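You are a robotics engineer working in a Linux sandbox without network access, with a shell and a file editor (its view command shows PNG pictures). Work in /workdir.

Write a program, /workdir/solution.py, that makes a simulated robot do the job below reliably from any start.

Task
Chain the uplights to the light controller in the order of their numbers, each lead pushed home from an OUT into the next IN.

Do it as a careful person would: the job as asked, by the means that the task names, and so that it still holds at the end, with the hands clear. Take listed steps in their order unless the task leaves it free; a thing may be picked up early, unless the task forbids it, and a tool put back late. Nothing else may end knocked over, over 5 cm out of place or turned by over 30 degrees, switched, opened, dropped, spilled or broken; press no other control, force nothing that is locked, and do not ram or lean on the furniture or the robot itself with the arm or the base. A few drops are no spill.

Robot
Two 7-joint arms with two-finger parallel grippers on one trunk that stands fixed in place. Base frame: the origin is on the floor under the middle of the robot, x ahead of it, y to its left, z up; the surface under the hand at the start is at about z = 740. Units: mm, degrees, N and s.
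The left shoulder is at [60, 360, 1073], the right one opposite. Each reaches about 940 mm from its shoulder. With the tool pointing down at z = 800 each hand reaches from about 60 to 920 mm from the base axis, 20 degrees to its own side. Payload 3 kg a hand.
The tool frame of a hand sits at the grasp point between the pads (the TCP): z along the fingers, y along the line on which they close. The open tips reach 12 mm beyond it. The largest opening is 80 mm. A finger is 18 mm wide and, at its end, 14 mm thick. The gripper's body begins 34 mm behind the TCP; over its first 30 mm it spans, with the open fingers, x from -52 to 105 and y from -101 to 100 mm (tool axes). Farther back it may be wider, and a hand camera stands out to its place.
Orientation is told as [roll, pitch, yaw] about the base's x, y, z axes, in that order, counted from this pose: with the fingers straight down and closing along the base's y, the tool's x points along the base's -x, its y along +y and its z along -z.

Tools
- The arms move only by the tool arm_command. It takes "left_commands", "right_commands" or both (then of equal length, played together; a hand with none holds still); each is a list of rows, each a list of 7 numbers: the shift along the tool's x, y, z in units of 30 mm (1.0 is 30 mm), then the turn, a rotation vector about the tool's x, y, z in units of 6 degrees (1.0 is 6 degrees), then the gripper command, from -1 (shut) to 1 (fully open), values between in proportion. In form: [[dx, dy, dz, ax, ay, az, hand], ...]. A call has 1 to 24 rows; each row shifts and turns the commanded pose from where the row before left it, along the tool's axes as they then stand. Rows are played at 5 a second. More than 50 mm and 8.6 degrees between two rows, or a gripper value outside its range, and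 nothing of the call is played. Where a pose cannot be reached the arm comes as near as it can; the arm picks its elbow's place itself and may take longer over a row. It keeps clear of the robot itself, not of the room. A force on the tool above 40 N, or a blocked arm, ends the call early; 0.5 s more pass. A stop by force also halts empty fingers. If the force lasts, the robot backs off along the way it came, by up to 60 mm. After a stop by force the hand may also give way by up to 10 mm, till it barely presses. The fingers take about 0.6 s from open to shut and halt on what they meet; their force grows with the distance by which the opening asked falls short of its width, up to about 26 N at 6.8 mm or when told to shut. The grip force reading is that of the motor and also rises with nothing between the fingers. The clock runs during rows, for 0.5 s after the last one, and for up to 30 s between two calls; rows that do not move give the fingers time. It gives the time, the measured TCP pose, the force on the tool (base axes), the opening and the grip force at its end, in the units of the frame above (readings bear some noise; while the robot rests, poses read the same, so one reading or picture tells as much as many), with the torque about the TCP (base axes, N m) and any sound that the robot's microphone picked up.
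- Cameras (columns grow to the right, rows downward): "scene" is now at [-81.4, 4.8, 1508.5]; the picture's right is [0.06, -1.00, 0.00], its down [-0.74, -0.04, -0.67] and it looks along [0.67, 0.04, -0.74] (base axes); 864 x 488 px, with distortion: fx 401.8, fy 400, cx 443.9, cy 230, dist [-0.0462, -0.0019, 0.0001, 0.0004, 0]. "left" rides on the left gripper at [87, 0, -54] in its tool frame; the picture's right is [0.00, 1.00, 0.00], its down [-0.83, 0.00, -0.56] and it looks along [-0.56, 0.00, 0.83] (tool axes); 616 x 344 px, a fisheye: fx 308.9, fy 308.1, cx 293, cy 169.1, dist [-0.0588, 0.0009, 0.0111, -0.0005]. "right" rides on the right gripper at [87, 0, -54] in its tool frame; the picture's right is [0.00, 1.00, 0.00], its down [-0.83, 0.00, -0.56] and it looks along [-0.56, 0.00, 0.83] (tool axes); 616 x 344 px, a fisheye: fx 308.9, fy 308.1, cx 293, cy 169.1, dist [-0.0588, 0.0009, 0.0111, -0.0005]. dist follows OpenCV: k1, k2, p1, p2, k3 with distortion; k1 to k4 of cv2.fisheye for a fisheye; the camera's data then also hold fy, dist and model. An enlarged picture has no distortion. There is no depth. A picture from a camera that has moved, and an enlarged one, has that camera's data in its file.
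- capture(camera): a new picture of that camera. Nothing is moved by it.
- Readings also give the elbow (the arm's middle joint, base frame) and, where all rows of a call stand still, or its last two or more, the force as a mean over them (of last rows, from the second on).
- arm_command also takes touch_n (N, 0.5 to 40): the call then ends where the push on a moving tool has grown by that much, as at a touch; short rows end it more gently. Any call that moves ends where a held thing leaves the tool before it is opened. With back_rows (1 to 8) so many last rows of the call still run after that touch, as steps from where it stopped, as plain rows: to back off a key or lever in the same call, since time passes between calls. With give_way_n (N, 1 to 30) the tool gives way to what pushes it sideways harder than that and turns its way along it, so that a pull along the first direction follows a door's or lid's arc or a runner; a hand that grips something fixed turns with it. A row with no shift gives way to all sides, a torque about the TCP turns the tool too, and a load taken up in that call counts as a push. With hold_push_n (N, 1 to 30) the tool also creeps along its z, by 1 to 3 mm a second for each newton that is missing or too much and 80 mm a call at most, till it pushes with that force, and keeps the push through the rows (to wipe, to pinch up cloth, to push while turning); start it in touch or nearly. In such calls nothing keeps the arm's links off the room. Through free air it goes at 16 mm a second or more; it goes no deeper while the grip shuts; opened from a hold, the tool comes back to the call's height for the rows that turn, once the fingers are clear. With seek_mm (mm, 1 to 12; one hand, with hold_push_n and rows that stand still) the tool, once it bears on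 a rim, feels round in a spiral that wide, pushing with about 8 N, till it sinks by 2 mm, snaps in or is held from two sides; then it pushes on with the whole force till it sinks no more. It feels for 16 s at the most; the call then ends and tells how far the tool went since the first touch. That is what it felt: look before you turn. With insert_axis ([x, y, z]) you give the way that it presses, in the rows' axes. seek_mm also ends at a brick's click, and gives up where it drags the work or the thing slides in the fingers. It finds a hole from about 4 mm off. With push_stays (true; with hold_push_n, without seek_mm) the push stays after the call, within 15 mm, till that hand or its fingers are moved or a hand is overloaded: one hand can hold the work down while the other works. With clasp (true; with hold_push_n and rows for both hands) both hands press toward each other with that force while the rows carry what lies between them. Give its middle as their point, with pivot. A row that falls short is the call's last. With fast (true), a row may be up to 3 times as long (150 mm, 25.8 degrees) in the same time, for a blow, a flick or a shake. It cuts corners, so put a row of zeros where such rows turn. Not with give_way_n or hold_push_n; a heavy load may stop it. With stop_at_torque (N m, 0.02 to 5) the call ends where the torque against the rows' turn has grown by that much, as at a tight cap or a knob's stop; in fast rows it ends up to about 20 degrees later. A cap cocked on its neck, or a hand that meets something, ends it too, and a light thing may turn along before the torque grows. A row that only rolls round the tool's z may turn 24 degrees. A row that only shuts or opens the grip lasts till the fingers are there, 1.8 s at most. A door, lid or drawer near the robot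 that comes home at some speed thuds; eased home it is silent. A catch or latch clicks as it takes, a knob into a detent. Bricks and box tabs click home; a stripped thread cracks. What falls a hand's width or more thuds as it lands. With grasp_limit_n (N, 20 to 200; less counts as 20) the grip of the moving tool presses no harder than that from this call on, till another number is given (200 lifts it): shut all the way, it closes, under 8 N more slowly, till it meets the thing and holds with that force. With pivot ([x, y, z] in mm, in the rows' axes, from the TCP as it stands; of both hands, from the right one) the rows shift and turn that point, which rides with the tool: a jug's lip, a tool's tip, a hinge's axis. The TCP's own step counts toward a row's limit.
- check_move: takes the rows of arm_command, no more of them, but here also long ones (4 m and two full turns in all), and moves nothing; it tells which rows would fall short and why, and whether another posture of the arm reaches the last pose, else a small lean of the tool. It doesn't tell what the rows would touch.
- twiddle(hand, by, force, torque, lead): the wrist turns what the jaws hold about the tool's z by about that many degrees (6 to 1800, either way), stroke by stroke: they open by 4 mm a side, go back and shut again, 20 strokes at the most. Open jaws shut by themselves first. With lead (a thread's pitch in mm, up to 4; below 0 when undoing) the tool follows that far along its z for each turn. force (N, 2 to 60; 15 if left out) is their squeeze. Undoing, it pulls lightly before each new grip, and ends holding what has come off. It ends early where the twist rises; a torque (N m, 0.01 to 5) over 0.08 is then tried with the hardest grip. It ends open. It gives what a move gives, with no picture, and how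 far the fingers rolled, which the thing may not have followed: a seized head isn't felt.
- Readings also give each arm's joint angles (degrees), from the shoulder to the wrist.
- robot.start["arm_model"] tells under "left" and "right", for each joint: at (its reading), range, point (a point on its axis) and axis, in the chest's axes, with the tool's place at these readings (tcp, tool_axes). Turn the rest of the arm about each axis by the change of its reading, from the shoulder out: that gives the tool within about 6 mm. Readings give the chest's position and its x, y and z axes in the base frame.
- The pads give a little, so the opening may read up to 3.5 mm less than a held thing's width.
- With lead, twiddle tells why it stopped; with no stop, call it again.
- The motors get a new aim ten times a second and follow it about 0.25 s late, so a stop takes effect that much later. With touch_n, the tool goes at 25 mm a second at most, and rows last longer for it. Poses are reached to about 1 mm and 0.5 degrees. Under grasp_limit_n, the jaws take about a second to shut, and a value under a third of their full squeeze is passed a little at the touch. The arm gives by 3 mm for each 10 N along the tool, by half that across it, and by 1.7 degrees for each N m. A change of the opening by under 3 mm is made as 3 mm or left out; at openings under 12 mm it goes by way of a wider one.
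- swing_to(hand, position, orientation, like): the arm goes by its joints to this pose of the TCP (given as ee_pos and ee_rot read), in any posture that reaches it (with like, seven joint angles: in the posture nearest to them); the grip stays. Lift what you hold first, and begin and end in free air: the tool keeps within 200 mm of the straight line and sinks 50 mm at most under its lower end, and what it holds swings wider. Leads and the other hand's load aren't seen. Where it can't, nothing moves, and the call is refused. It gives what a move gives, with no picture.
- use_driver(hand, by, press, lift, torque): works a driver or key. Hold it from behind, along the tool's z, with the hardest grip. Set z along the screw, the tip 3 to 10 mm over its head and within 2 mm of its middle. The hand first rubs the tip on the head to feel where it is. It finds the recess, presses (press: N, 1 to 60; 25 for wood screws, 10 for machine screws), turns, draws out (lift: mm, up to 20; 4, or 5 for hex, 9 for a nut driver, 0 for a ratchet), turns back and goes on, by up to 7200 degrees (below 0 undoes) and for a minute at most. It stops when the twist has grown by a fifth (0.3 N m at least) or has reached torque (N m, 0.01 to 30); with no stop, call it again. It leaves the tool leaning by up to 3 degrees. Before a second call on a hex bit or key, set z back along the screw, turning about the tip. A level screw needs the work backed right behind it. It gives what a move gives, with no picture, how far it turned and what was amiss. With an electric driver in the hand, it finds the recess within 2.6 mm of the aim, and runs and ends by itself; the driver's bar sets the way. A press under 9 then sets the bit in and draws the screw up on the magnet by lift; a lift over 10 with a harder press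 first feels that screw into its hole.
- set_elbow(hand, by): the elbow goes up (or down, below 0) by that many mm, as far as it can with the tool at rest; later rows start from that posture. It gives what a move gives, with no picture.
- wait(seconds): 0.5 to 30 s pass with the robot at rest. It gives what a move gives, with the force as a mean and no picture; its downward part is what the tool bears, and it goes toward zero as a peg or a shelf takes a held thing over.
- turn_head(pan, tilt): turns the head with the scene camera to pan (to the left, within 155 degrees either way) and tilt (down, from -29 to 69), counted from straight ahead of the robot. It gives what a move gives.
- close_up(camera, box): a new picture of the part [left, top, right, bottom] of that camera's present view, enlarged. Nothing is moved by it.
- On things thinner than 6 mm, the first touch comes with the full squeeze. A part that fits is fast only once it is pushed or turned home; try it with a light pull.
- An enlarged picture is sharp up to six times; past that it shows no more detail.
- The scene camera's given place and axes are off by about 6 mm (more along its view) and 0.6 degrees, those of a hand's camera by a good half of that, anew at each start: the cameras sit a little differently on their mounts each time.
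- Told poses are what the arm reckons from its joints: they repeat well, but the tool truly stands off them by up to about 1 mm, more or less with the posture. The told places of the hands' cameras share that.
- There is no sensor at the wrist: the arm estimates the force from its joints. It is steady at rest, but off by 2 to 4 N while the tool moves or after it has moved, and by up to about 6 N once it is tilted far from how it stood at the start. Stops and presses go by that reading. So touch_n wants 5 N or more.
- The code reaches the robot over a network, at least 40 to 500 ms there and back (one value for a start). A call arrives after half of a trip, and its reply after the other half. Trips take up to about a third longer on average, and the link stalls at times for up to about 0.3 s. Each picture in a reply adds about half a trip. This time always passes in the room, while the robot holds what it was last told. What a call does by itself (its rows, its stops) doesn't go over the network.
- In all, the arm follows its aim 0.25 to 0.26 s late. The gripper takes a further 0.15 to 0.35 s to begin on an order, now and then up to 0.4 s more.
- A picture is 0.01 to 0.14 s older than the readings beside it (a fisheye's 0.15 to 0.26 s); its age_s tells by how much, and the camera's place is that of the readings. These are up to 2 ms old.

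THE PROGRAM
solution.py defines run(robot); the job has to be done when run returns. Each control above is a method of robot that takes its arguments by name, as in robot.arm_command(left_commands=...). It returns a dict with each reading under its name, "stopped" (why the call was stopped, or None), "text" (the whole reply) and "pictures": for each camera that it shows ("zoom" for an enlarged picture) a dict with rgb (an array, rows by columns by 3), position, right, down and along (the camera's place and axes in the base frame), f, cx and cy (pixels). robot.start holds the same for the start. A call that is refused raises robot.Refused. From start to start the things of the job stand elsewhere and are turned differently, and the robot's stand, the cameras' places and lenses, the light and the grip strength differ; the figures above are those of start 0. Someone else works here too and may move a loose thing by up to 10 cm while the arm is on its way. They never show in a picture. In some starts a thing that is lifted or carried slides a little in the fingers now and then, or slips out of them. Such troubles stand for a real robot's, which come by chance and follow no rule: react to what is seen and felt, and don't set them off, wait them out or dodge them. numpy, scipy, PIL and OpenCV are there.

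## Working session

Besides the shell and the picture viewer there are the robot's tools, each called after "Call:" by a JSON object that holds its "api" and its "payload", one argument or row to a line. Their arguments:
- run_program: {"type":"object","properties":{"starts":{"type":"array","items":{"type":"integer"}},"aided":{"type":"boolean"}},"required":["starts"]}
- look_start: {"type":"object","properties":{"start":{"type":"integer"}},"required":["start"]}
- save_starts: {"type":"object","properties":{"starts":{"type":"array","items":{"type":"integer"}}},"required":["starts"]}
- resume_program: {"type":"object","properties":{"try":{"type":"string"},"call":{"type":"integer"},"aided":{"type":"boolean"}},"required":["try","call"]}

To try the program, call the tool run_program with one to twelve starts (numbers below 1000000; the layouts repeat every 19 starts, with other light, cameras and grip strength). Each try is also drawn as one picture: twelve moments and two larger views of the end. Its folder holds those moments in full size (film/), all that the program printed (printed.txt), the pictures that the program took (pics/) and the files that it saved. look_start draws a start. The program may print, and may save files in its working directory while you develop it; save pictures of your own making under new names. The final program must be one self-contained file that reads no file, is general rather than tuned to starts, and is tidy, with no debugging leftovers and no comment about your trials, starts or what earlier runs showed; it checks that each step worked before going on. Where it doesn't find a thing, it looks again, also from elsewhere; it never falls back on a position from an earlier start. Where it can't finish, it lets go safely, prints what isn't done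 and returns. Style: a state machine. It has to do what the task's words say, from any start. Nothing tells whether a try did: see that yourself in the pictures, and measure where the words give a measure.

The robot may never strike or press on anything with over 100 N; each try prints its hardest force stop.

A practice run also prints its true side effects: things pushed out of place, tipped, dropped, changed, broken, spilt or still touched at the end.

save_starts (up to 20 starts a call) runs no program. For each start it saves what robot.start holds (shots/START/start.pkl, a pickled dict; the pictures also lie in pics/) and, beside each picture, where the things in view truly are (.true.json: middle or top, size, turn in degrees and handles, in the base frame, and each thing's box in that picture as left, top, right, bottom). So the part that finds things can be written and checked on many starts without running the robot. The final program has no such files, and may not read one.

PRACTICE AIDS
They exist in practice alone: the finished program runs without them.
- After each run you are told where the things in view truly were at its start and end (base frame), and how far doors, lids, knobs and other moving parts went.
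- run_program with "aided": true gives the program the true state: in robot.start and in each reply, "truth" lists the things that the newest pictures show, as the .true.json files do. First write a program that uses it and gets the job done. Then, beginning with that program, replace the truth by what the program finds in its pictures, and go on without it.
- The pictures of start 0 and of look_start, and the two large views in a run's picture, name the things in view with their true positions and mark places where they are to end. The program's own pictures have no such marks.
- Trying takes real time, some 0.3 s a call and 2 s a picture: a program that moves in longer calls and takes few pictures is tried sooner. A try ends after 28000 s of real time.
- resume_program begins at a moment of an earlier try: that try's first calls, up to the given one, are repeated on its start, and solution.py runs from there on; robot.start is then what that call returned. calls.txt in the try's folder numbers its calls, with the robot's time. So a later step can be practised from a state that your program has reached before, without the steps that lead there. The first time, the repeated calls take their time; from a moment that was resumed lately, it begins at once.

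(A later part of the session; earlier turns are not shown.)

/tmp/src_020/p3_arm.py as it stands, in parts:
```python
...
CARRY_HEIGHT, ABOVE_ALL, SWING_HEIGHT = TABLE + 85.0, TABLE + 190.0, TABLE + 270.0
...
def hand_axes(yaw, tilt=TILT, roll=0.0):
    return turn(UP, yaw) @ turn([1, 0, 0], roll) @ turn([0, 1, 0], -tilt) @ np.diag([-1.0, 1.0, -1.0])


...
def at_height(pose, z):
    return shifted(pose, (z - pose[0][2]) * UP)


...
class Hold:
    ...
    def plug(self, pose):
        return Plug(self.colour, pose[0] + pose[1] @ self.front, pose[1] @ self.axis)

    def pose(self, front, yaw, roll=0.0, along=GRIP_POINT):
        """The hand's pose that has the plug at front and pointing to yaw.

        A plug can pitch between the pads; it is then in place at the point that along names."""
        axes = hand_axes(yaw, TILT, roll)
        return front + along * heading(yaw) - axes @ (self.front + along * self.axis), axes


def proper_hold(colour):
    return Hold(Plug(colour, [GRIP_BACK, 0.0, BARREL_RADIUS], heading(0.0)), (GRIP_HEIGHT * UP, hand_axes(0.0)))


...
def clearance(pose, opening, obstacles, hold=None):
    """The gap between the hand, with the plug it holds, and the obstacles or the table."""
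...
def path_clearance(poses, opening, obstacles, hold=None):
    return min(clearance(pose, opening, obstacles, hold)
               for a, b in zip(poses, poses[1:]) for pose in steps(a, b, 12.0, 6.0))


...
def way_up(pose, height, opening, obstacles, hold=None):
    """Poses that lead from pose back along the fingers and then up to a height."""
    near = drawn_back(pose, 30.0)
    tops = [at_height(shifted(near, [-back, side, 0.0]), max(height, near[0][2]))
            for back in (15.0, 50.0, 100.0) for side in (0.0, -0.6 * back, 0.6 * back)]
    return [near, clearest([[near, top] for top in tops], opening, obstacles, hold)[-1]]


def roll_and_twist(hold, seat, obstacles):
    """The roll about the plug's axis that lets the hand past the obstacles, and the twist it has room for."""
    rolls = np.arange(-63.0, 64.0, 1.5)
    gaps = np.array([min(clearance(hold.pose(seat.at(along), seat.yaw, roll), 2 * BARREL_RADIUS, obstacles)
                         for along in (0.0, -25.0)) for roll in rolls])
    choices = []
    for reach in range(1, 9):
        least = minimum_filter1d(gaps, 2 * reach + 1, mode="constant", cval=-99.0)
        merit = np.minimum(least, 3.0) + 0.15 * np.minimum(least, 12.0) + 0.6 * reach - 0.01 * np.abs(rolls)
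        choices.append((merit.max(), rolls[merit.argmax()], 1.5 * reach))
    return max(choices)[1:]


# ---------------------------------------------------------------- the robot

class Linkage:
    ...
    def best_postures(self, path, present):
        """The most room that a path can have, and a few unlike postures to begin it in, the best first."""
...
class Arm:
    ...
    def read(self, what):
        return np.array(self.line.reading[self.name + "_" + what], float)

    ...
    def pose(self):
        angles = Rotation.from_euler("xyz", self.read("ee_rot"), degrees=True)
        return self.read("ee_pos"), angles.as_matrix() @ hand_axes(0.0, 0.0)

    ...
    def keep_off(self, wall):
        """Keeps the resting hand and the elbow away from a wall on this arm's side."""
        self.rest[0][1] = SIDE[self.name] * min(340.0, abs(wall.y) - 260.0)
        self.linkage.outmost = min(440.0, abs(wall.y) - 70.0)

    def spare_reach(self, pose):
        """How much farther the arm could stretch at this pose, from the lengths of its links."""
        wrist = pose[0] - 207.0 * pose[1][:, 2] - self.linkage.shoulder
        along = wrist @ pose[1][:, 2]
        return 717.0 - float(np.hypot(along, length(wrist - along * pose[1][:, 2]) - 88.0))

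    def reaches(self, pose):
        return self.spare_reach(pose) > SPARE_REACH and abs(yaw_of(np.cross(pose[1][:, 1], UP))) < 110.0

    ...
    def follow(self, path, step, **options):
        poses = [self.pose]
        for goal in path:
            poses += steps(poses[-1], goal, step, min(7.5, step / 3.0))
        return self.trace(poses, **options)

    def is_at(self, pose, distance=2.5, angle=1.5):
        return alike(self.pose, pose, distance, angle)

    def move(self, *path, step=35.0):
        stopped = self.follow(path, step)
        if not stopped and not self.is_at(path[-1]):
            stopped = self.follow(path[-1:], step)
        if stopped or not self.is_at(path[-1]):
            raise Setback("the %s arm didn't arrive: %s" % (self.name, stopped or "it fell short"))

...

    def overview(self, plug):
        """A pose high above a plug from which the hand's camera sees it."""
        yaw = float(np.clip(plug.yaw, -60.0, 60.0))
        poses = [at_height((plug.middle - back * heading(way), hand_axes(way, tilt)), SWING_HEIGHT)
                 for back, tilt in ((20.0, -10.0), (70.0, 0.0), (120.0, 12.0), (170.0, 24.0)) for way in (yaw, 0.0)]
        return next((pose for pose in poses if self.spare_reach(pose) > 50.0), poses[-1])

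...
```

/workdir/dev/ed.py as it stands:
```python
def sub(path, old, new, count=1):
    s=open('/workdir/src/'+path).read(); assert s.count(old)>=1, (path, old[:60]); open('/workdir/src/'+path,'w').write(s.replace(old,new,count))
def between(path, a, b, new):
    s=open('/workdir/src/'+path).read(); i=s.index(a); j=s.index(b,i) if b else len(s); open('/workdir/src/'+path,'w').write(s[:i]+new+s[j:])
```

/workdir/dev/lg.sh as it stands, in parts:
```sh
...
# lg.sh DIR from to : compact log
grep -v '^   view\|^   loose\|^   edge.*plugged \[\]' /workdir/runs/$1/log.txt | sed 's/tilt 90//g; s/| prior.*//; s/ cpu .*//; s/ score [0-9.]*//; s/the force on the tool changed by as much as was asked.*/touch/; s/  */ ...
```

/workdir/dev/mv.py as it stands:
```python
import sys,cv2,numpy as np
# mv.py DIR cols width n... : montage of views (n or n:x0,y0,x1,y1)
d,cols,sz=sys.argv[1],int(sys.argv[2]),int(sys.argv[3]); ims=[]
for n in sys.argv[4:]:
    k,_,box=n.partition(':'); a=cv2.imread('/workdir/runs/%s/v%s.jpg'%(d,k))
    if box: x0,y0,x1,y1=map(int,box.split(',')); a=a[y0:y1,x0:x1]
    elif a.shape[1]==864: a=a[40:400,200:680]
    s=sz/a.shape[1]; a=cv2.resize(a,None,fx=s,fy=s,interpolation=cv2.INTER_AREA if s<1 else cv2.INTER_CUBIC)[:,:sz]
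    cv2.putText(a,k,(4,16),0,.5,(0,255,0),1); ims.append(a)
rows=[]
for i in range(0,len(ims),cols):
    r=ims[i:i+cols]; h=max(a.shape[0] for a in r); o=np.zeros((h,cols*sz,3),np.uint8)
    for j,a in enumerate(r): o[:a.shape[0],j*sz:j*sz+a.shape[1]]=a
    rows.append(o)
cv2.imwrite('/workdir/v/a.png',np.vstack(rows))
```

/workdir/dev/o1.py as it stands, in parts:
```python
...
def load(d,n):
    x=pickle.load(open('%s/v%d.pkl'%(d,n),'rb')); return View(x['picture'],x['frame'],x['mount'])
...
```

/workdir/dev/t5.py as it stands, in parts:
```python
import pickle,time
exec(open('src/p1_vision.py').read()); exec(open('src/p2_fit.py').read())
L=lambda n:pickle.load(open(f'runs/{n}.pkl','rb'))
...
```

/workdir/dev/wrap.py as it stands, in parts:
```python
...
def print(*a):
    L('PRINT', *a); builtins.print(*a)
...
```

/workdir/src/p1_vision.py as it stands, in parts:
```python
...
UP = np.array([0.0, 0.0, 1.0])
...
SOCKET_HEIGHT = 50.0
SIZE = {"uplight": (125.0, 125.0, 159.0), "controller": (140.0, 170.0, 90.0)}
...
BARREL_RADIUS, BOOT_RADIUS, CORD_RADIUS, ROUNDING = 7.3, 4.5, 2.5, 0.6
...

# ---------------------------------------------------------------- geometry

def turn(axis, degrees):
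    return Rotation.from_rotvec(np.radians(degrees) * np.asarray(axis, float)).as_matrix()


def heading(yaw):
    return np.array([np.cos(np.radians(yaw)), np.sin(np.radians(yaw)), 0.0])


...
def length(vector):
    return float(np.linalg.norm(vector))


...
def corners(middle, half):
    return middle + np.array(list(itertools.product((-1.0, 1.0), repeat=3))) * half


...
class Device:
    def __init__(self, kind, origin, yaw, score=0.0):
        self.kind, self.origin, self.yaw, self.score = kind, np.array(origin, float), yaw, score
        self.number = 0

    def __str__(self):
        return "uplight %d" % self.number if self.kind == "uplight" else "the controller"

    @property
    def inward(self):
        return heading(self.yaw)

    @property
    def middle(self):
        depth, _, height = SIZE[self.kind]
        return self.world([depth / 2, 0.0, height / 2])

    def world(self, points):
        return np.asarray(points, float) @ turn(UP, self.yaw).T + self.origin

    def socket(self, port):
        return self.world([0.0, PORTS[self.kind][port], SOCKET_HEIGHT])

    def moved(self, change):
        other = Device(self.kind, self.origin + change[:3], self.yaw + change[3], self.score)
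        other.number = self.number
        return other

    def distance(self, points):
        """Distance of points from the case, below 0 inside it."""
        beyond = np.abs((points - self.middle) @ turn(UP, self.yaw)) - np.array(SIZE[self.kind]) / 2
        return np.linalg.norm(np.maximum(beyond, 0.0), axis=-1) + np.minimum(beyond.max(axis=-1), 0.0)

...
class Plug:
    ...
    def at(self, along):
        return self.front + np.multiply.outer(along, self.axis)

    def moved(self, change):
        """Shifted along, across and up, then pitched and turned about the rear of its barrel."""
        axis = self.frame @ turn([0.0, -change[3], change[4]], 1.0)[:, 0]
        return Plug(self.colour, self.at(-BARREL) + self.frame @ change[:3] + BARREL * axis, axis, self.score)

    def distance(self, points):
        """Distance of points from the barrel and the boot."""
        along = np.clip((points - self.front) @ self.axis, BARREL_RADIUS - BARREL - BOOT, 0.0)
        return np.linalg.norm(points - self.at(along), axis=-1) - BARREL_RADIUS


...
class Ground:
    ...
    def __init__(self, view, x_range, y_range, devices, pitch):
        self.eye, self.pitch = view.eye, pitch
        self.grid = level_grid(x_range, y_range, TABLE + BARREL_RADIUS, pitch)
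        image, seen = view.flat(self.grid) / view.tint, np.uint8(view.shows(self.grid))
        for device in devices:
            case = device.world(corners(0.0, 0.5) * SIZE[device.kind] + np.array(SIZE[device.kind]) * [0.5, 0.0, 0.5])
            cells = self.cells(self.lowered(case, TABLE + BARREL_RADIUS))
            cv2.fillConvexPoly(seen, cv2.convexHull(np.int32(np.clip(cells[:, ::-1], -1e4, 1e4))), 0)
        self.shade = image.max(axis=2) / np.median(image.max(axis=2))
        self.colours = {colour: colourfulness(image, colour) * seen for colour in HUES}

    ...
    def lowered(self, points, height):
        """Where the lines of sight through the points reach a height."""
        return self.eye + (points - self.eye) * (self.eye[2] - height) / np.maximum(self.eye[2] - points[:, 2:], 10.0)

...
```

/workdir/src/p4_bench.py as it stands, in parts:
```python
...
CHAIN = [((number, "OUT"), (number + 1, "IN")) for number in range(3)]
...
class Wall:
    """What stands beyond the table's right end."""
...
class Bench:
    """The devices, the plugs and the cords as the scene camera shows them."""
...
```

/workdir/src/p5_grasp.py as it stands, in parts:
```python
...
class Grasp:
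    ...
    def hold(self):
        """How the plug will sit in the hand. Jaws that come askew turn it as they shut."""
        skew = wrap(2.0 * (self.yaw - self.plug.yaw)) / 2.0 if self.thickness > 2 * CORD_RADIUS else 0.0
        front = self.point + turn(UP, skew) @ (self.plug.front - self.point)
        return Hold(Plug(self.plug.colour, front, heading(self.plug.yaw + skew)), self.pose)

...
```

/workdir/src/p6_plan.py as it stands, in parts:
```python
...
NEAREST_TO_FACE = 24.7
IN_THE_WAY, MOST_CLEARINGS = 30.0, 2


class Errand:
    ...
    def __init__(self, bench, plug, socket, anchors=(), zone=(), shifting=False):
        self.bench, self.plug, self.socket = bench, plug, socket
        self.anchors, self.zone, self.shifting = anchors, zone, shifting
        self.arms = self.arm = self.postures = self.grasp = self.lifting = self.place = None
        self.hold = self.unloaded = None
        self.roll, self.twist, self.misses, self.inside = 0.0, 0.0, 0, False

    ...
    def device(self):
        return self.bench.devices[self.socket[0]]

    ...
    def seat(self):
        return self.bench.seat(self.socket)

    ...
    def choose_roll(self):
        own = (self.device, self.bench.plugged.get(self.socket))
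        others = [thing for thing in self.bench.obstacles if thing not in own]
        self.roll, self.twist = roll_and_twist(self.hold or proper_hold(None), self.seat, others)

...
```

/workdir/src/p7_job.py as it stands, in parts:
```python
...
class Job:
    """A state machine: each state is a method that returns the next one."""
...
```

```bash
cd /workdir; cat > dev/sm.sh <<'E'
#!/bin/sh
# sm.sh RUN : one line per errand and trouble
awk '/^   view/{v=$2} /^   errand/{printf "\n[v%s] %s", v, $0} /under True/{printf " UNDER"} /^== (inspect|take_again)/{printf " | %s t%d", $6, $5} /best_grasp None/{printf " NOGRASP"} /shifting True/{printf " SHIFT"} /lifting 4/{printf " SHED"} /snap/{printf " snap"} /pop|thud/{printf " SOUND(%s)", $NF} /limit at 40/{printf " F40"} /^PRINT/{printf "\n   %s", substr($0,7,110)} /refused/{printf " REFUSED"} /^real|Error/{printf "\n%s", $0} END{print ""}' /workdir/runs/$1/log.txt | sed 's/  */ /g; s/errand //' | head -${2:-40}
E
chmod +x dev/sm.sh; dev/sm.sh 021_start2; dev/sm.sh 021_start6 14; grep -n "errand" runs/021_start6/log.txt | sed -n '6,7p' | cut -c1-60; grep -c . runs/021_start6/log.txt; tail -1 runs/021_start6/log.txt
```

```text
[v12] red [587.9 31.3] -15.00 (1, 'IN') aside [[6, 148], [5, 18], [252, 43]] | left t53 SHIFT
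[v15] blue [648.4 109.5] 7.50 (2, 'IN') [[156, 65], [18, 5], [252, 43]] | left t84 snap
[v19] blue [674.4 -98.5] 7.50 (1, 'OUT') aside [[999, 999], [22], [252, 43]] | right t139 SHIFT
[v22] red [650.0 235.6] 15.00 (0, 'OUT') [[999, 999], [64], [251, 41]] | left t170 snap
[v26] red [650.0 -32.7] -15.00 (1, 'IN') [[999], [64], [251, 41]] | right t228 snap
[v30] blue [ 676.0 -136.7] -15.00 (1, 'OUT') [[], [64], [252, 43]] | right t284 snap
[v34] yellow [ 670.5 -392.6] 0.00 (3, 'IN') [[], [], [252, 43]] | right t345 snap
[v38] yellow [ 670.0 -187.9] -45.00 (2, 'OUT') [[], [], [31]] | right t406 NOGRASP SHIFT SHED
[v41] yellow [ 522.5 -284.6] -30.00 (2, 'OUT') [[], [], [199]] | right t448 SHED snap
real 1111.43
 UNDER
[v13] blue [601.7 142.5] 0.00 (2, 'IN') [[76, 262], [111, 1], [110, 3]] | left t53 snap UNDER
[v18] yellow [607.2 82.7] 15.00 (2, 'OUT') [[134, 323], [99], [110, 3]] | left t107 snap UNDER
[v23] red [549.8 484.5] 0.00 (0, 'OUT') [[999, 999], [74], [101]] | left t162 snap UNDER
[v28] red [523.3 224.4] -15.00 (1, 'IN') [[999], [74], [101]] | left t226 SHED snap UNDER
[v33] blue [595.2 -38.8] -45.00 (1, 'OUT') [[], [74], [97]] | right t284 snap
[v37] yellow [ 658.6 -123.6] -22.50 (3, 'IN') [[], [], [101]] | right t335 F40 F40 F40 F40 F40
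 Setback in enter: the right arm didn't arrive: stopped in row 18 (right hand): the force on the tool passed it
[v43] yellow [ 656.3 -122.2] -30.00 (3, 'IN') [[], [], [94]] | right t398 F40 F40
 Setback in enter: the right arm didn't arrive: it fell short
[v49] yellow [ 657.0 -122.6] -30.00 (3, 'IN') [[], [], [91]] | right t461 F40 F40
 Setback in enter: the right arm didn't arrive: stopped in row 17 (right hand): the force on the tool passed it
[v54] yellow [ 658.5 -119.6] -30.00 (3, 'IN') [[], [], [89]] | right t509 F40 F40 F40 F40 F40 F40
 Setback in enter: the pin misses the socket
236:   errand yellow [ 658.6 -123.6] -22.50 (3, 'IN')  [[], 
278:   errand yellow [ 656.3 -122.2] -30.00 (3, 'IN')  [[], 
830
real 2736.98
```

```bash
cd /workdir; sed -n '233,277p' runs/021_start6/log.txt | grep -v '^   view' | sed 's/tilt 90//g; s/| prior.*//; s/ cpu .*//; s/ score [0-9.]*//; s/the force on the tool changed by as much as was asked.*/touch/; s/(the readings.*//; s/  */ /g' | cut -c1-200; grep "devices" runs/021_start6/log.txt | sed -n '7p' | cut -c1-250; python3 dev/mv.py 021_start6 4 390 36 38 39 40
```

```text
 edge [414.5 125.8 740.1] wall -471.48 plugged [((0, 'OUT'), 'red', 0.75, 1.3), ((1, 'IN'), 'red', 0.85, 1.1), ((1, 'OUT'), 'blue', 0.9, 0.0), ((2, 'IN'), 'blue', 0.91, 0.3), ((2, 'OUT'), 'yellow', 0.
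 loose yellow [ 658.6 -123.6 747.3] -22.50 0.92 err [ 4.8 2. -0.7] yaw 2.5 
== plan #176 t 335.50
 errand yellow [ 658.6 -123.6] -22.50 (3, 'IN') [[], [], [101]]
 roll_and_twist 52.50 1.50 clear -7.60
 posture R 14.76 1
== inspect #176 t 335.50 right (3, 'IN') yellow J [6, -39, 14, 135, 9, 84, 16] op 23.70
 swing right [ 625.4 -109.8 1010.0] J [77, 41, -70, 98, 44, 81, 19] off [2] dt 9.40
 fit_plug [ 654.2 -122.8 747.3] -25.00 share 1.00 moved [ 0.3 -0.6 -0.0] pitch -0.00 dyaw -2.50 err [ 0.3 1.4 -0.7] yaw -0.0 
 best_grasp [ 629.8 -111.4 747.3] -25.00 28.00 14.60 cost 0.00 gap 62.61 clear 13.80
 shifting False lifting 2 place [ 625.6 -109.5 756.5]
 posture R 14.89 1
 swing right [ 625.6 -109.9 1010.6] J [81, 52, -80, 96, 55, 88, 14] off [3] dt 2.80
== take #180 t 348.80 right (3, 'IN') yellow J [81, 52, -80, 96, 55, 88, 14] op 23.70
== aim #186 t 358.70 right (3, 'IN') yellow J [101, 75, -69, 120, 79, 37, 15] op 13.70
 locate_device uplight [ 775.6 -116.3 737.7] -23.35 share 0.65 moved [ 1.8 -0.8 -2.4] 0.02 err [1. 0.9] yaw -0.3
 fit_plug [673.8 -22.9 849.0] -24.13 share 0.56 moved [ 1.5 1.4 -2.9] pitch -0.55 dyaw -0.73 err [ 1.8 1.8 -1.9] yaw 0.9 
== enter #189 t 361.80 right (3, 'IN') yellow J [96, 77, -73, 104, 68, 46, 27] op 13.70
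 roll_and_twist 51.00 1.50 clear -6.91
 ! arm_command #191 stopped in row 2 (right hand): the force on the tool passed its limit at 40 N 
 ! arm_command #192 stopped in row 2 (right hand): the force on the tool passed its limit at 40 N 
 ! arm_command #193 stopped in row 5 (right hand): the force on the tool passed its limit at 40 N 
 #193 d -3.61 off [-3.7 1.6] F [1.2 5.8 1.9] err [ 2.1 2.6 -0.3] yaw 2.6 tilt 88 | err [1. 0.9] yaw -0.3
== aim #195 t 373.60 right (3, 'IN') yellow J [96, 72, -64, 116, 156, 40, -29] op 13.70
 locate_device uplight [ 775.5 -116.4 738.0] -23.34 share 0.64 moved [-0.1 -0.1 0.3] 0.01 err [0.9 0.8] yaw -0.3
 fit_plug [671.7 -23.1 849.6] -24.63 share 0.88 moved [-2.3 -0.1 1.0] pitch -0.36 dyaw -0.34 err [ 0. 0.9 -1.4] yaw 0.4 
== enter #198 t 377.10 right (3, 'IN') yellow J [95, 73, -70, 104, 64, 42, 28] op 13.70
 roll_and_twist 51.00 1.50 clear -7.27
 ! arm_command #199 stopped in row 18 (right hand): the force on the tool passed its limit at 40 N 
PRINT Setback in enter: the right arm didn't arrive: stopped in row 18 (right hand): the force on the tool passed its limit at 40 N 
== recover #199 t 382.60 right (3, 'IN') yellow J [80, 75, -60, 103, 152, 40, -30] op 13.70
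== lay_down #199 t 382.60 right (3, 'IN') yellow J [80, 75, -60, 103, 152, 40, -30] op 13.70
== let_go #201 t 387.80 right (3, 'IN') yellow J [91, 76, -59, 112, 80, 29, 14] op 13.70
== survey #203 t 392.00
 swing right [ 380.0 -211.5 1200.0] J [6, -39, 14, 135, 9, 84, 16] off [0] dt 4.20
 devices 0:[725, 366] 7.1 () 1:[710, 33] 7.0 () 2:[692, 200] -1.4 () 3:[772, -114] -23.4 ()
 edge [412.8 118.5 740.0] wall -470.17 plugged [((0, 'OUT'), 'red', 0.74, 1.1), ((1, 'IN'), 'red', 0.85, 0.8), ((1, 'OUT'), 'blue', 0.9, -0.3), ((2, 'IN'), 'blue', 0.91, 0.1), ((2, 'OUT'), 'yellow', 0
 loose yellow [ 656.3 -122.2 747.3] -30.00 0.92 err [ 2.2 2.8 -0.7] yaw -3.0 
== plan #209 t 398.60
   devices 0:[726, 365] 7.2 () 1:[712, 32] 7.1 () 2:[694, 199] -1.2 () 3:[774, -115] -23.4 ()
```

View /workdir/v/a.png

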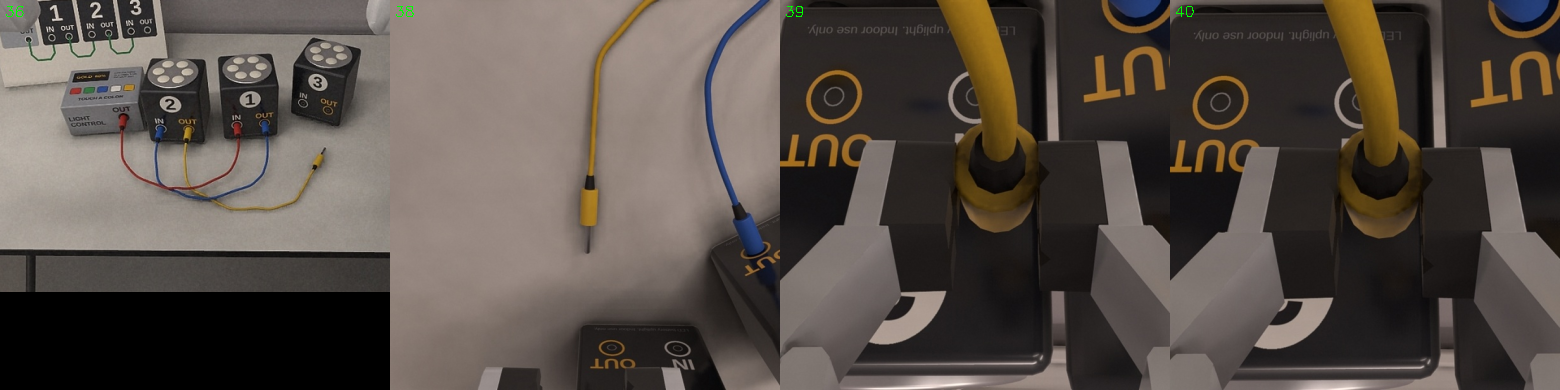

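```bash
cd /workdir
cat > dev/t8.py <<'E'
import pickle,glob,time,sys
for f in sorted(glob.glob('src/p*.py')): exec(open(f).read())
LAY=pickle.load(open('dev/layouts.pkl','rb')); h=proper_hold(None)
if len(LAY[13][0])<4:
    print(LAY[13][0])
for i in range(19):
    T=LAY[i][0]
    if len(T)<4: continue
    D=[Device(*T[k]) for k in (0,2,1,3)]; out=[]; plugged=[]
    for s in ((2,'IN'),(0,'OUT'),(1,'IN'),(1,'OUT'),(3,'IN'),(2,'OUT')):
        d=D[s[0]]; seat=Plug('',d.socket(s[1]),d.inward); O=[x for x in D if x is not d]+plugged
        rolls=np.arange(-60,61,1.5)
        G=np.array([[clearance(h.pose(seat.at(a),seat.yaw,r),14.6,O) for a in (0,-15,-34)] for r in rolls])
        entry=G.min(1); tw=minimum_filter1d(G[:,:2].min(1),7,mode='constant',cval=-99); m=np.minimum(entry,tw)
        if m.max()<10: out.append('%d%s roll %d entry %.1f tw4.5 %.1f'%(s[0],s[1][0],rolls[m.argmax()],entry.max(),m.max()))
        plugged.append(seat)
    print(i,[int(d.yaw) for d in D],[int(d.origin[0]-D[2].origin[0]) for d in D],' | '.join(out))
E
python3 dev/t8.py
```

```text
[('controller', array([728.08736015, 384.25647172, 740.        ]), np.float64(0.0)), ('uplight', array([750.62543346, 188.93769026, 740.        ]), np.float64(-2.0))]
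0 [0, -6, 7, 6] [11, 4, 0, -22] 
1 [1, -20, 8, -3] [-4, -12, 0, -3] 
2 [5, -6, -2, -2] [22, 10, 0, -86] 1O roll -31 entry 4.7 tw4.5 -0.0
3 [5, -6, -10, -15] [14, -8, 0, -16] 
4 [-4, -9, 3, -4] [-28, -34, 0, 43] 2I roll 3 entry 11.7 tw4.5 8.8 | 2O roll -28 entry 4.7 tw4.5 2.3
5 [4, -12, 2, 1] [23, 30, 0, -21] 1I roll 45 entry 6.9 tw4.5 -0.6 | 1O roll 30 entry 10.0 tw4.5 9.3
6 [5, 7, -1, -23] [39, 18, 0, 80] 0O roll -39 entry 14.5 tw4.5 7.3 | 3I roll 49 entry -2.7 tw4.5 -9.3
7 [3, -1, 8, 8] [8, -1, 0, 111] 
8 [8, -8, -2, -18] [-12, -17, 0, 2] 3I roll 39 entry 14.5 tw4.5 7.2
9 [-1, -5, 0, 0] [13, 22, 0, -14] 1I roll 40 entry 11.8 tw4.5 6.3 | 1O roll 22 entry 9.4 tw4.5 8.7
10 [0, -8, -5, 1] [-16, 13, 0, 6] 1I roll 39 entry 14.5 tw4.5 7.8
11 [0, -16, 4, -8] [-12, -2, 0, 50] 3I roll 39 entry 14.9 tw4.5 7.9
12 [6, -4, -1, 4] [-3, 23, 0, 39] 1I roll 40 entry 13.4 tw4.5 6.9
14 [6, 3, 2, -17] [-31, 9, 0, -15] 
15 [-5, 3, -6, -25] [-30, -34, 0, 42] 3I roll 46 entry -0.5 tw4.5 -4.2 | 2O roll -4 entry 7.7 tw4.5 7.4
16 [5, 2, 7, -2] [-25, -6, 0, 0] 
17 [5, -4, -9, -2] [-14, -8, 0, -41] 
18 [-5, -12, 10, -13] [-18, -5, 0, 10] 
```

```bash
cd /workdir; grep -A22 "^== enter.*(1, 'OUT')" runs/021_start2/log.txt | grep -v view | sed 's/tilt 90//g; s/| prior.*//; s/  */ /g' | cut -c1-150 | head -16; grep -c . runs/021_start2/log.txt; grep "roll_and" runs/021_start2/log.txt | tr '\n' ';' | sed 's/ *roll_and_twist//g'; python3 dev/mv.py 021_start2 4 390 11 14 18 25 29 37 39 40; grep -A12 "^== inspect.*(2, 'OUT')" runs/021_start2/log.txt | grep -E "best_grasp|free_spot|shifting|fit_plug" | cut -c1-150
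```

```text
== enter #165 t 306.00 right (1, 'OUT') blue J [21, 27, -5, 121, -57, 10, 77] op 13.40
 roll_and_twist -30.00 1.50 clear 1.15
 #169 d 13.75 off [0.1 0.6] F [ 3.5 -1.0 -2.2] op 13.40 err [ 1. -0.9 -1.1] yaw 0.4 | err [ 2.1 -1.2] yaw -0.4
== push #169 t 314.50 right (1, 'OUT') blue J [30, 47, -7, 94, -56, 42, 68] op 13.40
 #170 d 16.07 off [-0.2 0.8] F [ 4.5 -1.7 1.0] op 13.40 err [ 0.3 -1.5 -1. ] yaw -0.5 | err [ 2.1 -1.2] yaw -0.4
 #171 d 17.46 off [-0.1 0.6] F [ 9.4 -1.0 -0.8] op 13.40 err [ 0.7 -1.5 -1.1] yaw 0.3 | err [ 2.1 -1.2] yaw -0.4
 #172 d 18.02 off [-0.1 0.2] F [12.0 -1.3 -2.9] op 13.40 err [ 0.3 -1.6 -1.4] yaw 0.4 | err [ 2.1 -1.2] yaw -0.4
 #173 d 18.06 off [0.3 0.4] F [10.4 0.2 -3.7] op 13.40 err [ 0.3 -1.3 -1.2] yaw 0.2 tilt 91 | err [ 2.1 -1.2] yaw -0.4
 #174 d 18.47 off [0.3 0.3] F [15.0 0.4 -3.3] op 13.40 err [ 0.7 -1.3 -1.3] yaw 0.3 tilt 91 | err [ 2.1 -1.2] yaw -0.4
 #175 d 20.68 off [0.0 0.0] F [ 7.6 -0.8 -3.0] op 13.40 err [ 0.9 -1.7 -1.6] yaw 0.2 tilt 91 | err [ 2.1 -1.2] yaw -0.4
 #176 d 21.99 off [0.1 0.1] F [ 9.9 -2.1 -1.6] op 13.40 err [ 0.2 -0.9 -1.5] yaw 0.2 tilt 91 | err [ 2.1 -1.2] yaw -0.4
 #177 d 24.46 off [0.2 0.1] F [ 9.4 -0.9 -2.6] op 13.40 err [ 0.6 -1. -1.6] yaw 0.0 tilt 91 | err [ 2.1 -1.2] yaw -0.4
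 #178 d 26.14 off [-0.2 0.2] F [ 6.8 -1.6 -0.5] op 13.40 err [ 0.3 -1.5 -1.4] yaw 0.2 tilt 91 | err [ 2.1 -1.2] yaw -0.4
 ! arm_command #179 None snap
 #179 d 28.59 off [-0.2 0.3] F [12.2 -0.7 -3.0] op 13.40 err [ 0.8 -1.7 -1.4] yaw 0.2 tilt 91 | err [ 2.1 -1.2] yaw -0.4
== let_go #179 t 337.60 right (1, 'OUT') blue J [30, 49, -7, 91, -55, 43, 66] op 13.40
343
 0.00 12.00 clear 9.27; 0.00 12.00 clear 54.58; 0.00 12.00 clear 51.79; -39.00 7.50 clear 4.70; -33.00 12.00 clear 6.80; -33.00 12.00 clear 6.64; 0.00 12.00 clear 9.35; 0.00 12.00 clear 7.52; -31.50 1.50 clear 2.81; -30.00 1.50 clear 1.15; 0.00 12.00 clear 55.57; 0.00 12.00 clear 54.33; 0.00 12.00 clear 21.55; 0.00 12.00 clear 21.56; 0.00 12.00 clear 19.12;   fit_plug [ 668.5 -185.9  747.3] -45.63 share 1.00 moved [-0.3  0.3 -0.0] pitch -0.00 dyaw -0.63 err [ 1.1 -0.2 -0.7] yaw -0.6 tilt 90 | prior err [
   best_grasp None [(True, 0, 14), (True, 0, 13), (True, 0, 14), (True, 0, 7), (True, 0, 14)]
   best_grasp [580.8 -98.4 747.3] -37.87 28.00 5.00 cost 6.00 gap 4.54 clear 13.80
   free_spot [ 593.5 -305.9  747.3] -1.00
   shifting True lifting 4 place [ 465.0 -305.9  756.5]
   fit_plug [ 521.8 -285.6  747.3] -32.33 share 0.95 moved [-2.1 -0.7 -0.0] pitch -0.00 dyaw -2.33 err [ 1.2 -0.3 -0.7] yaw -0.3 tilt 90 | prior err [
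   best_grasp [ 499.1 -271.3  747.3] -32.33 28.00 14.60 cost 0.00 gap 15.72 clear 13.80
   shifting False lifting 4 place [ 495.2 -268.8  756.5]
   fit_plug [672.1   3.3 851.8] -2.10 share 0.82 moved [-1.1 -0.9 -1.2] pitch -0.33 dyaw 0.41 err [ 0.2 -1.4 -1.2] yaw -0.1 tilt 90 | prior err [ 1.3 
```

View /workdir/v/a.png

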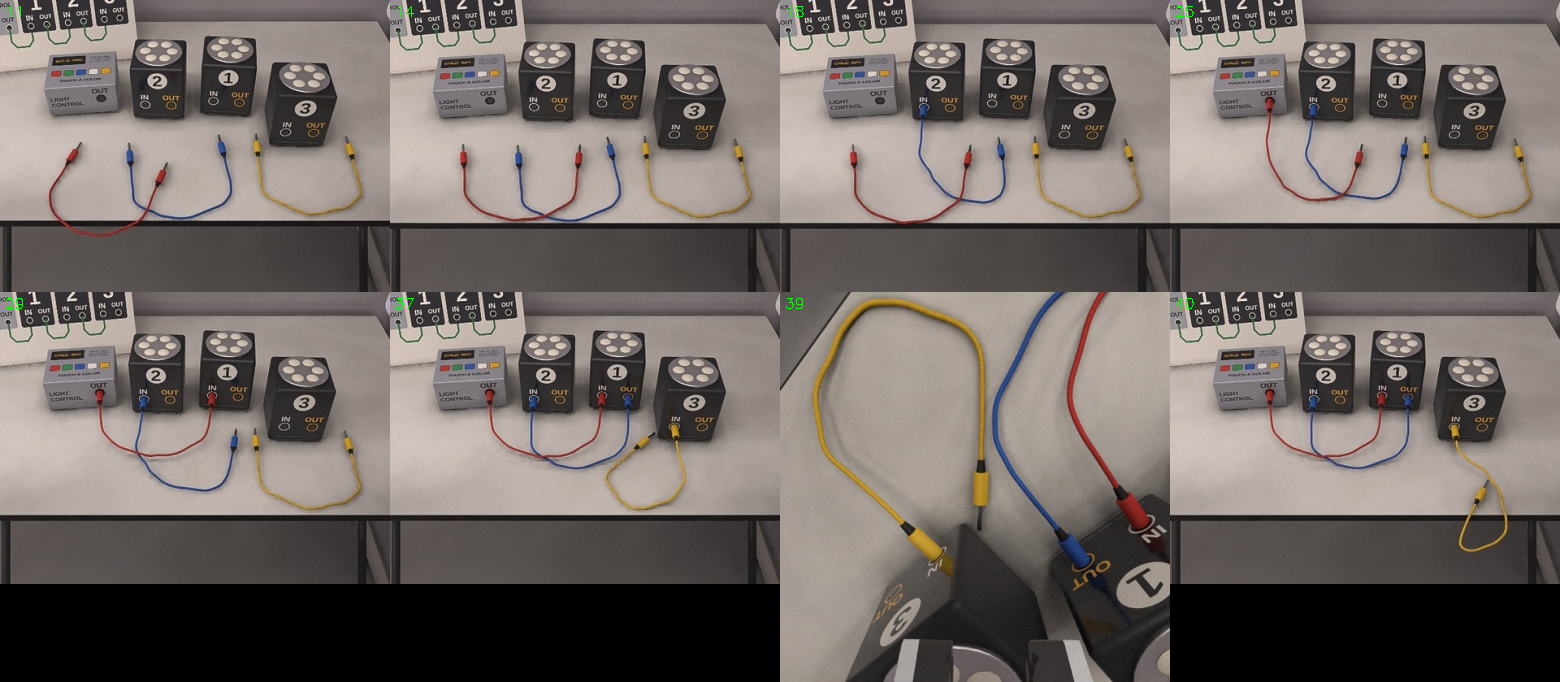

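```bash
cd /workdir; python3 - <<'E'
exec(open('dev/ed.py').read())
between('p3_arm.py','def roll_and_twist','# ------------------------------------------------------------','''def roll_and_twist(hold, seat, obstacles):
    """The roll about the plug's axis that lets the hand past the obstacles, the twist it has room for, and a mark for that room."""
    rolls = np.arange(-54.0, 55.0, 1.5)
    entry, half_in, home = ([clearance(hold.pose(seat.at(along), seat.yaw, roll), 2 * BARREL_RADIUS, obstacles) for roll in rolls]
                            for along in (-34.0, -15.0, 0.0))
    choices = []
    for reach in range(1, 9):
        least = np.minimum(entry, minimum_filter1d(np.minimum(half_in, home), 2 * reach + 1, mode="constant", cval=-99.0))
        marks = np.minimum(least, 3.0) + 0.15 * np.minimum(least, 12.0) + 0.6 * reach - 0.01 * np.abs(rolls)
        choices.append((marks.max(), rolls[marks.argmax()], 1.5 * reach))
    mark, roll, twist = max(choices)
    return roll, twist, mark


''')
sub('p3_arm.py','''    def move(self, *path, step=35.0):
        stopped = self.follow(path, step)
        if not stopped and not self.is_at(path[-1]):
            stopped = self.follow(path[-1:], step)''','''    def move(self, *path, step=35.0, **options):
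        stopped = self.follow(path, step, **options)
        if not stopped and not self.is_at(path[-1]):
            stopped = self.follow(path[-1:], step, **options)''')
sub('p3_arm.py','''    def overview(self, plug):
        """A pose high above a plug from which the hand's camera sees it."""
        yaw = float(np.clip(plug.yaw, -60.0, 60.0))
        poses = [at_height((plug.middle - back''','''    def overview(self, plug):
        """A pose high above a plug from which the hand's camera sees it."""
        yaw = float(np.clip(plug.yaw, -60.0, 60.0))
        poses = [at_height((plug.middle - back''')
sub('p6_plan.py','self.roll, self.twist = roll_and_twist','self.roll, self.twist, self.mark = roll_and_twist')
sub('p6_plan.py','self.roll, self.twist, self.misses, self.inside = 0.0, 0.0, 0, False','self.roll, self.twist, self.mark, self.misses, self.inside = 0.0, 0.0, 0.0, 0, False')
sub('p6_plan.py','IN_THE_WAY, MOST_CLEARINGS = 30.0, 2','IN_THE_WAY, MOST_CLEARINGS = 30.0, 2\nCRAMPED, ROOMY = 2.0, 7.0\nNUDGE_TILT, FINGER_LEAD, FEET_RADIUS, MOST_NUDGED = 45.0, 15.0, 75.0, 45.0')
open('src/p6_plan.py','a').write('''

def room_at(socket, devices):
    """The mark for the hand's room at a socket, with the other plugs in their sockets."""
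    seats = {other: Plug(None, devices[other[0]].socket(other[1]), devices[other[0]].inward) for link in CHAIN for other in link}
    things = [seat for other, seat in seats.items() if other not in (socket, (socket[0], "OUT"))]
    things += [device for device in devices if device.number != socket[0]]
    near = [thing for thing in things if thing.distance(seats[socket].tail) < 150.0]
    return roll_and_twist(proper_hold(None), seats[socket], near)[2]


class Nudge:
    """A short push on an uplight's face with the shut fingers, and what it is expected to do."""

    def __init__(self, device, offset, slant, distance):
        self.before, self.device = device, device
        self.start = device.world([0.0, offset, SOCKET_HEIGHT + 2.0])
        self.shift = distance * heading(device.yaw + slant)
        for share in np.arange(10) / 10.0:
            lever = (self.start + share * self.shift - self.device.middle) * [1.0, 1.0, 0.0]
            spin = np.degrees(np.cross(lever, self.shift / 10.0)[2] / (FEET_RADIUS ** 2 + lever @ lever))
            swing = self.device.origin - self.start - share * self.shift
            self.device = self.device.moved([*(self.shift / 10.0 + turn(UP, spin) @ swing - swing), spin])
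        self.moved = max(length(self.device.middle - device.middle), 1.7 * abs(self.device.yaw - device.yaw))
        self.arm = self.postures = self.path = None

    def poses(self, roll):
        """Before the face, at the face, at the end of the push, and drawn back from there."""
        return [(point - (FINGER_LEAD + back) * device.inward, hand_axes(device.yaw, NUDGE_TILT, roll)) for point, device, back in (
            (self.start, self.before, 12.0), (self.start, self.before, 0.0),
            (self.start + self.shift, self.device, 0.0), (self.start + self.shift, self.device, 20.0))]

    def find_way(self, bench, arms):
        """Whether an arm can do it; if so, its way is kept."""
        others = [thing for thing in bench.obstacles if thing is not self.before]
        if any(other.distance(self.device.case).min() < 3.0 for other in bench.devices if other is not self.before):
            return False
        poses = max((self.poses(roll) for roll in (0.0, -20.0, 20.0)), key=lambda path: min(path_clearance(path, 0.0, others), 9.0))
        self.arm = max(arms, key=lambda arm: arm.spare_reach(poses[2]))
        if path_clearance(poses, 0.0, others) < 4.0 or not self.arm.reaches(poses[2]):
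            return False
        down = way_up(poses[0], ABOVE_ALL, 0.0, bench.obstacles)[::-1]
        self.path = [at_height((down[0][0], hand_axes(self.before.yaw)), SWING_HEIGHT)] + down + poses
        room, self.postures = self.arm.linkage.best_postures(self.path, self.arm.angles)
        return room > 0.0


def best_nudge(bench, socket, arms, nudged):
    """The least nudge of an uplight that makes room for the hand at a socket without taking it from the others."""
    seat = bench.seat(socket)
    others = [other for link in CHAIN for other in link if other != socket and other not in bench.plugged]

    def devices_after(nudge):
        return [nudge.device if device is nudge.before else device for device in bench.devices]

    nudges = [Nudge(device, offset, slant, distance) for device in bench.devices[1:] if device.distance(seat.tail) < 130.0
              for offset, slant in ((0.0, 0.0), (-45.0, 0.0), (45.0, 0.0), (-45.0, -20.0), (45.0, 20.0)) for distance in (15.0, 28.0, 42.0)]
    rated = [(min(room_at(socket, devices_after(nudge)), ROOMY), nudge) for nudge in nudges
             if nudge.moved + nudged[nudge.before.number] < MOST_NUDGED]
    present = room_at(socket, bench.devices)
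    for room, nudge in sorted(rated, key=lambda choice: 0.03 * choice[1].moved - choice[0]):
        if room > present + 1.5 and nudge.find_way(bench, arms) and all(
                room_at(other, devices_after(nudge)) > min(room_at(other, bench.devices) - 0.5, room - 2.0) for other in others):
            return nudge
    return None
''')
sub('p1_vision.py','''    def world(self, points):''','''    @property
    def case(self):
        """The corners of the case."""
        return self.middle + corners(0.0, np.array(SIZE[self.kind]) / 2) @ turn(UP, self.yaw).T

    def world(self, points):''')
sub('p1_vision.py','''            case = device.world(corners(0.0, 0.5) * SIZE[device.kind] + np.array(SIZE[device.kind]) * [0.5, 0.0, 0.5])
            cells = self.cells(self.lowered(case, ''','''            cells = self.cells(self.lowered(device.case, ''')
E
cat > dev/t9.py <<'E'
import pickle,glob,time,sys
for f in sorted(glob.glob('src/p*.py')): exec(open(f).read())
LAY=pickle.load(open('dev/layouts.pkl','rb'))
class R:
    Refused=KeyError
    start=pickle.load(open('shots/0/start.pkl','rb'))
j=Job(R)
for i in range(19):
    T=LAY[i][0]
    if len(T)<4: continue
    b=Bench.__new__(Bench); b.devices=[Device(*T[k]) for k in (0,2,1,3)]; b.plugged={}; b.wall=Wall.__new__(Wall); b.wall.y=b.devices[3].origin[1]-350; j.arms[1].keep_off(b.wall)
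    for n,d in enumerate(b.devices): d.number=n
    t=time.time(); M={s:room_at(s,b.devices) for l in CHAIN for s in l}
    print(i,[round(float(m),1) for m in M.values()],'%.1fs'%(time.time()-t))
    s=min(M,key=M.get)
    if M[s]<5:
        t=time.time(); n=best_nudge(b,s,j.arms,[0]*4)
        if n:
            D=[n.device if d is n.before else d for d in b.devices]
            print('    ',s,n.before.number,((n.start-n.before.origin)@turn(UP,n.before.yaw)).round(),n.shift.round(),'moved %.0f turn %.0f'%(n.moved,n.device.yaw-n.before.yaw),n.arm.name,[round(float(room_at(q,D)),1) for q in M],'%.1fs'%(time.time()-t))
        else: print('    none')
E
python3 dev/t9.py
```

```text
0 [9.6, 9.6, 9.6, 9.6, 9.6, 9.6] 1.2s
1 [9.6, 9.3, 9.6, 9.6, 8.9, 9.4] 1.3s
2 [8.2, 9.2, 3.8, 9.6, 9.6, 9.6] 1.2s
     (1, 'OUT') 3 [ -0. -45.  52.] [ 39. -16.   0.] moved 27 turn 14 right [8.2, 9.2, 5.6, 9.6, 9.6, 9.6] 14.9s
3 [9.6, 9.6, 9.6, 9.6, 9.6, 9.0] 1.2s
4 [9.6, 9.6, 9.6, 8.7, 4.4, 8.2] 0.9s
     (2, 'OUT') 1 [ -0. -45.  52.] [13. -7.  0.] moved 10 turn 5 right [9.6, 9.6, 9.6, 9.4, 8.4, 8.0] 11.7s
5 [9.1, 3.8, 9.0, 9.6, 9.6, 9.6] 1.1s
     (1, 'IN') 2 [  0. -45.  52.] [27. -9.  0.] moved 18 turn 9 right [9.4, 8.6, 9.2, 9.6, 9.6, 9.6] 10.0s
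6 [5.7, 9.6, 9.6, 9.6, 9.6, -5.6] 1.0s
     (3, 'IN') 3 [  0. -45.  52.] [ 31. -29.   0.] moved 27 turn 14 right [5.7, 9.6, 9.6, 9.6, 9.6, 6.9] 8.6s
7 [9.4, 9.6, 9.6, 9.6, 9.6, 7.5] 1.1s
8 [9.6, 9.6, 9.6, 9.6, 9.6, 5.8] 1.0s
9 [9.6, 8.1, 9.1, 9.6, 9.6, 9.6] 1.2s
10 [9.6, 7.8, 9.6, 9.5, 9.6, 9.6] 1.2s
11 [9.6, 9.0, 9.6, 9.6, 9.6, 6.1] 1.2s
12 [9.6, 8.0, 9.6, 9.6, 9.6, 9.6] 1.3s
14 [9.6, 9.6, 9.6, 9.6, 9.6, 9.6] 1.3s
15 [9.6, 9.6, 9.6, 9.3, 8.9, -2.1] 0.9s
     (3, 'IN') 3 [ -0. -45.  52.] [ 30. -30.   0.] moved 27 turn 14 right [9.6, 9.6, 9.6, 9.3, 8.9, 8.5] 7.8s
16 [9.6, 9.6, 9.6, 9.6, 9.5, 9.6] 1.1s
17 [9.6, 9.6, 9.6, 9.5, 9.6, 9.6] 1.1s
18 [9.6, 9.6, 9.6, 9.6, 9.4, 8.2] 1.0s
```

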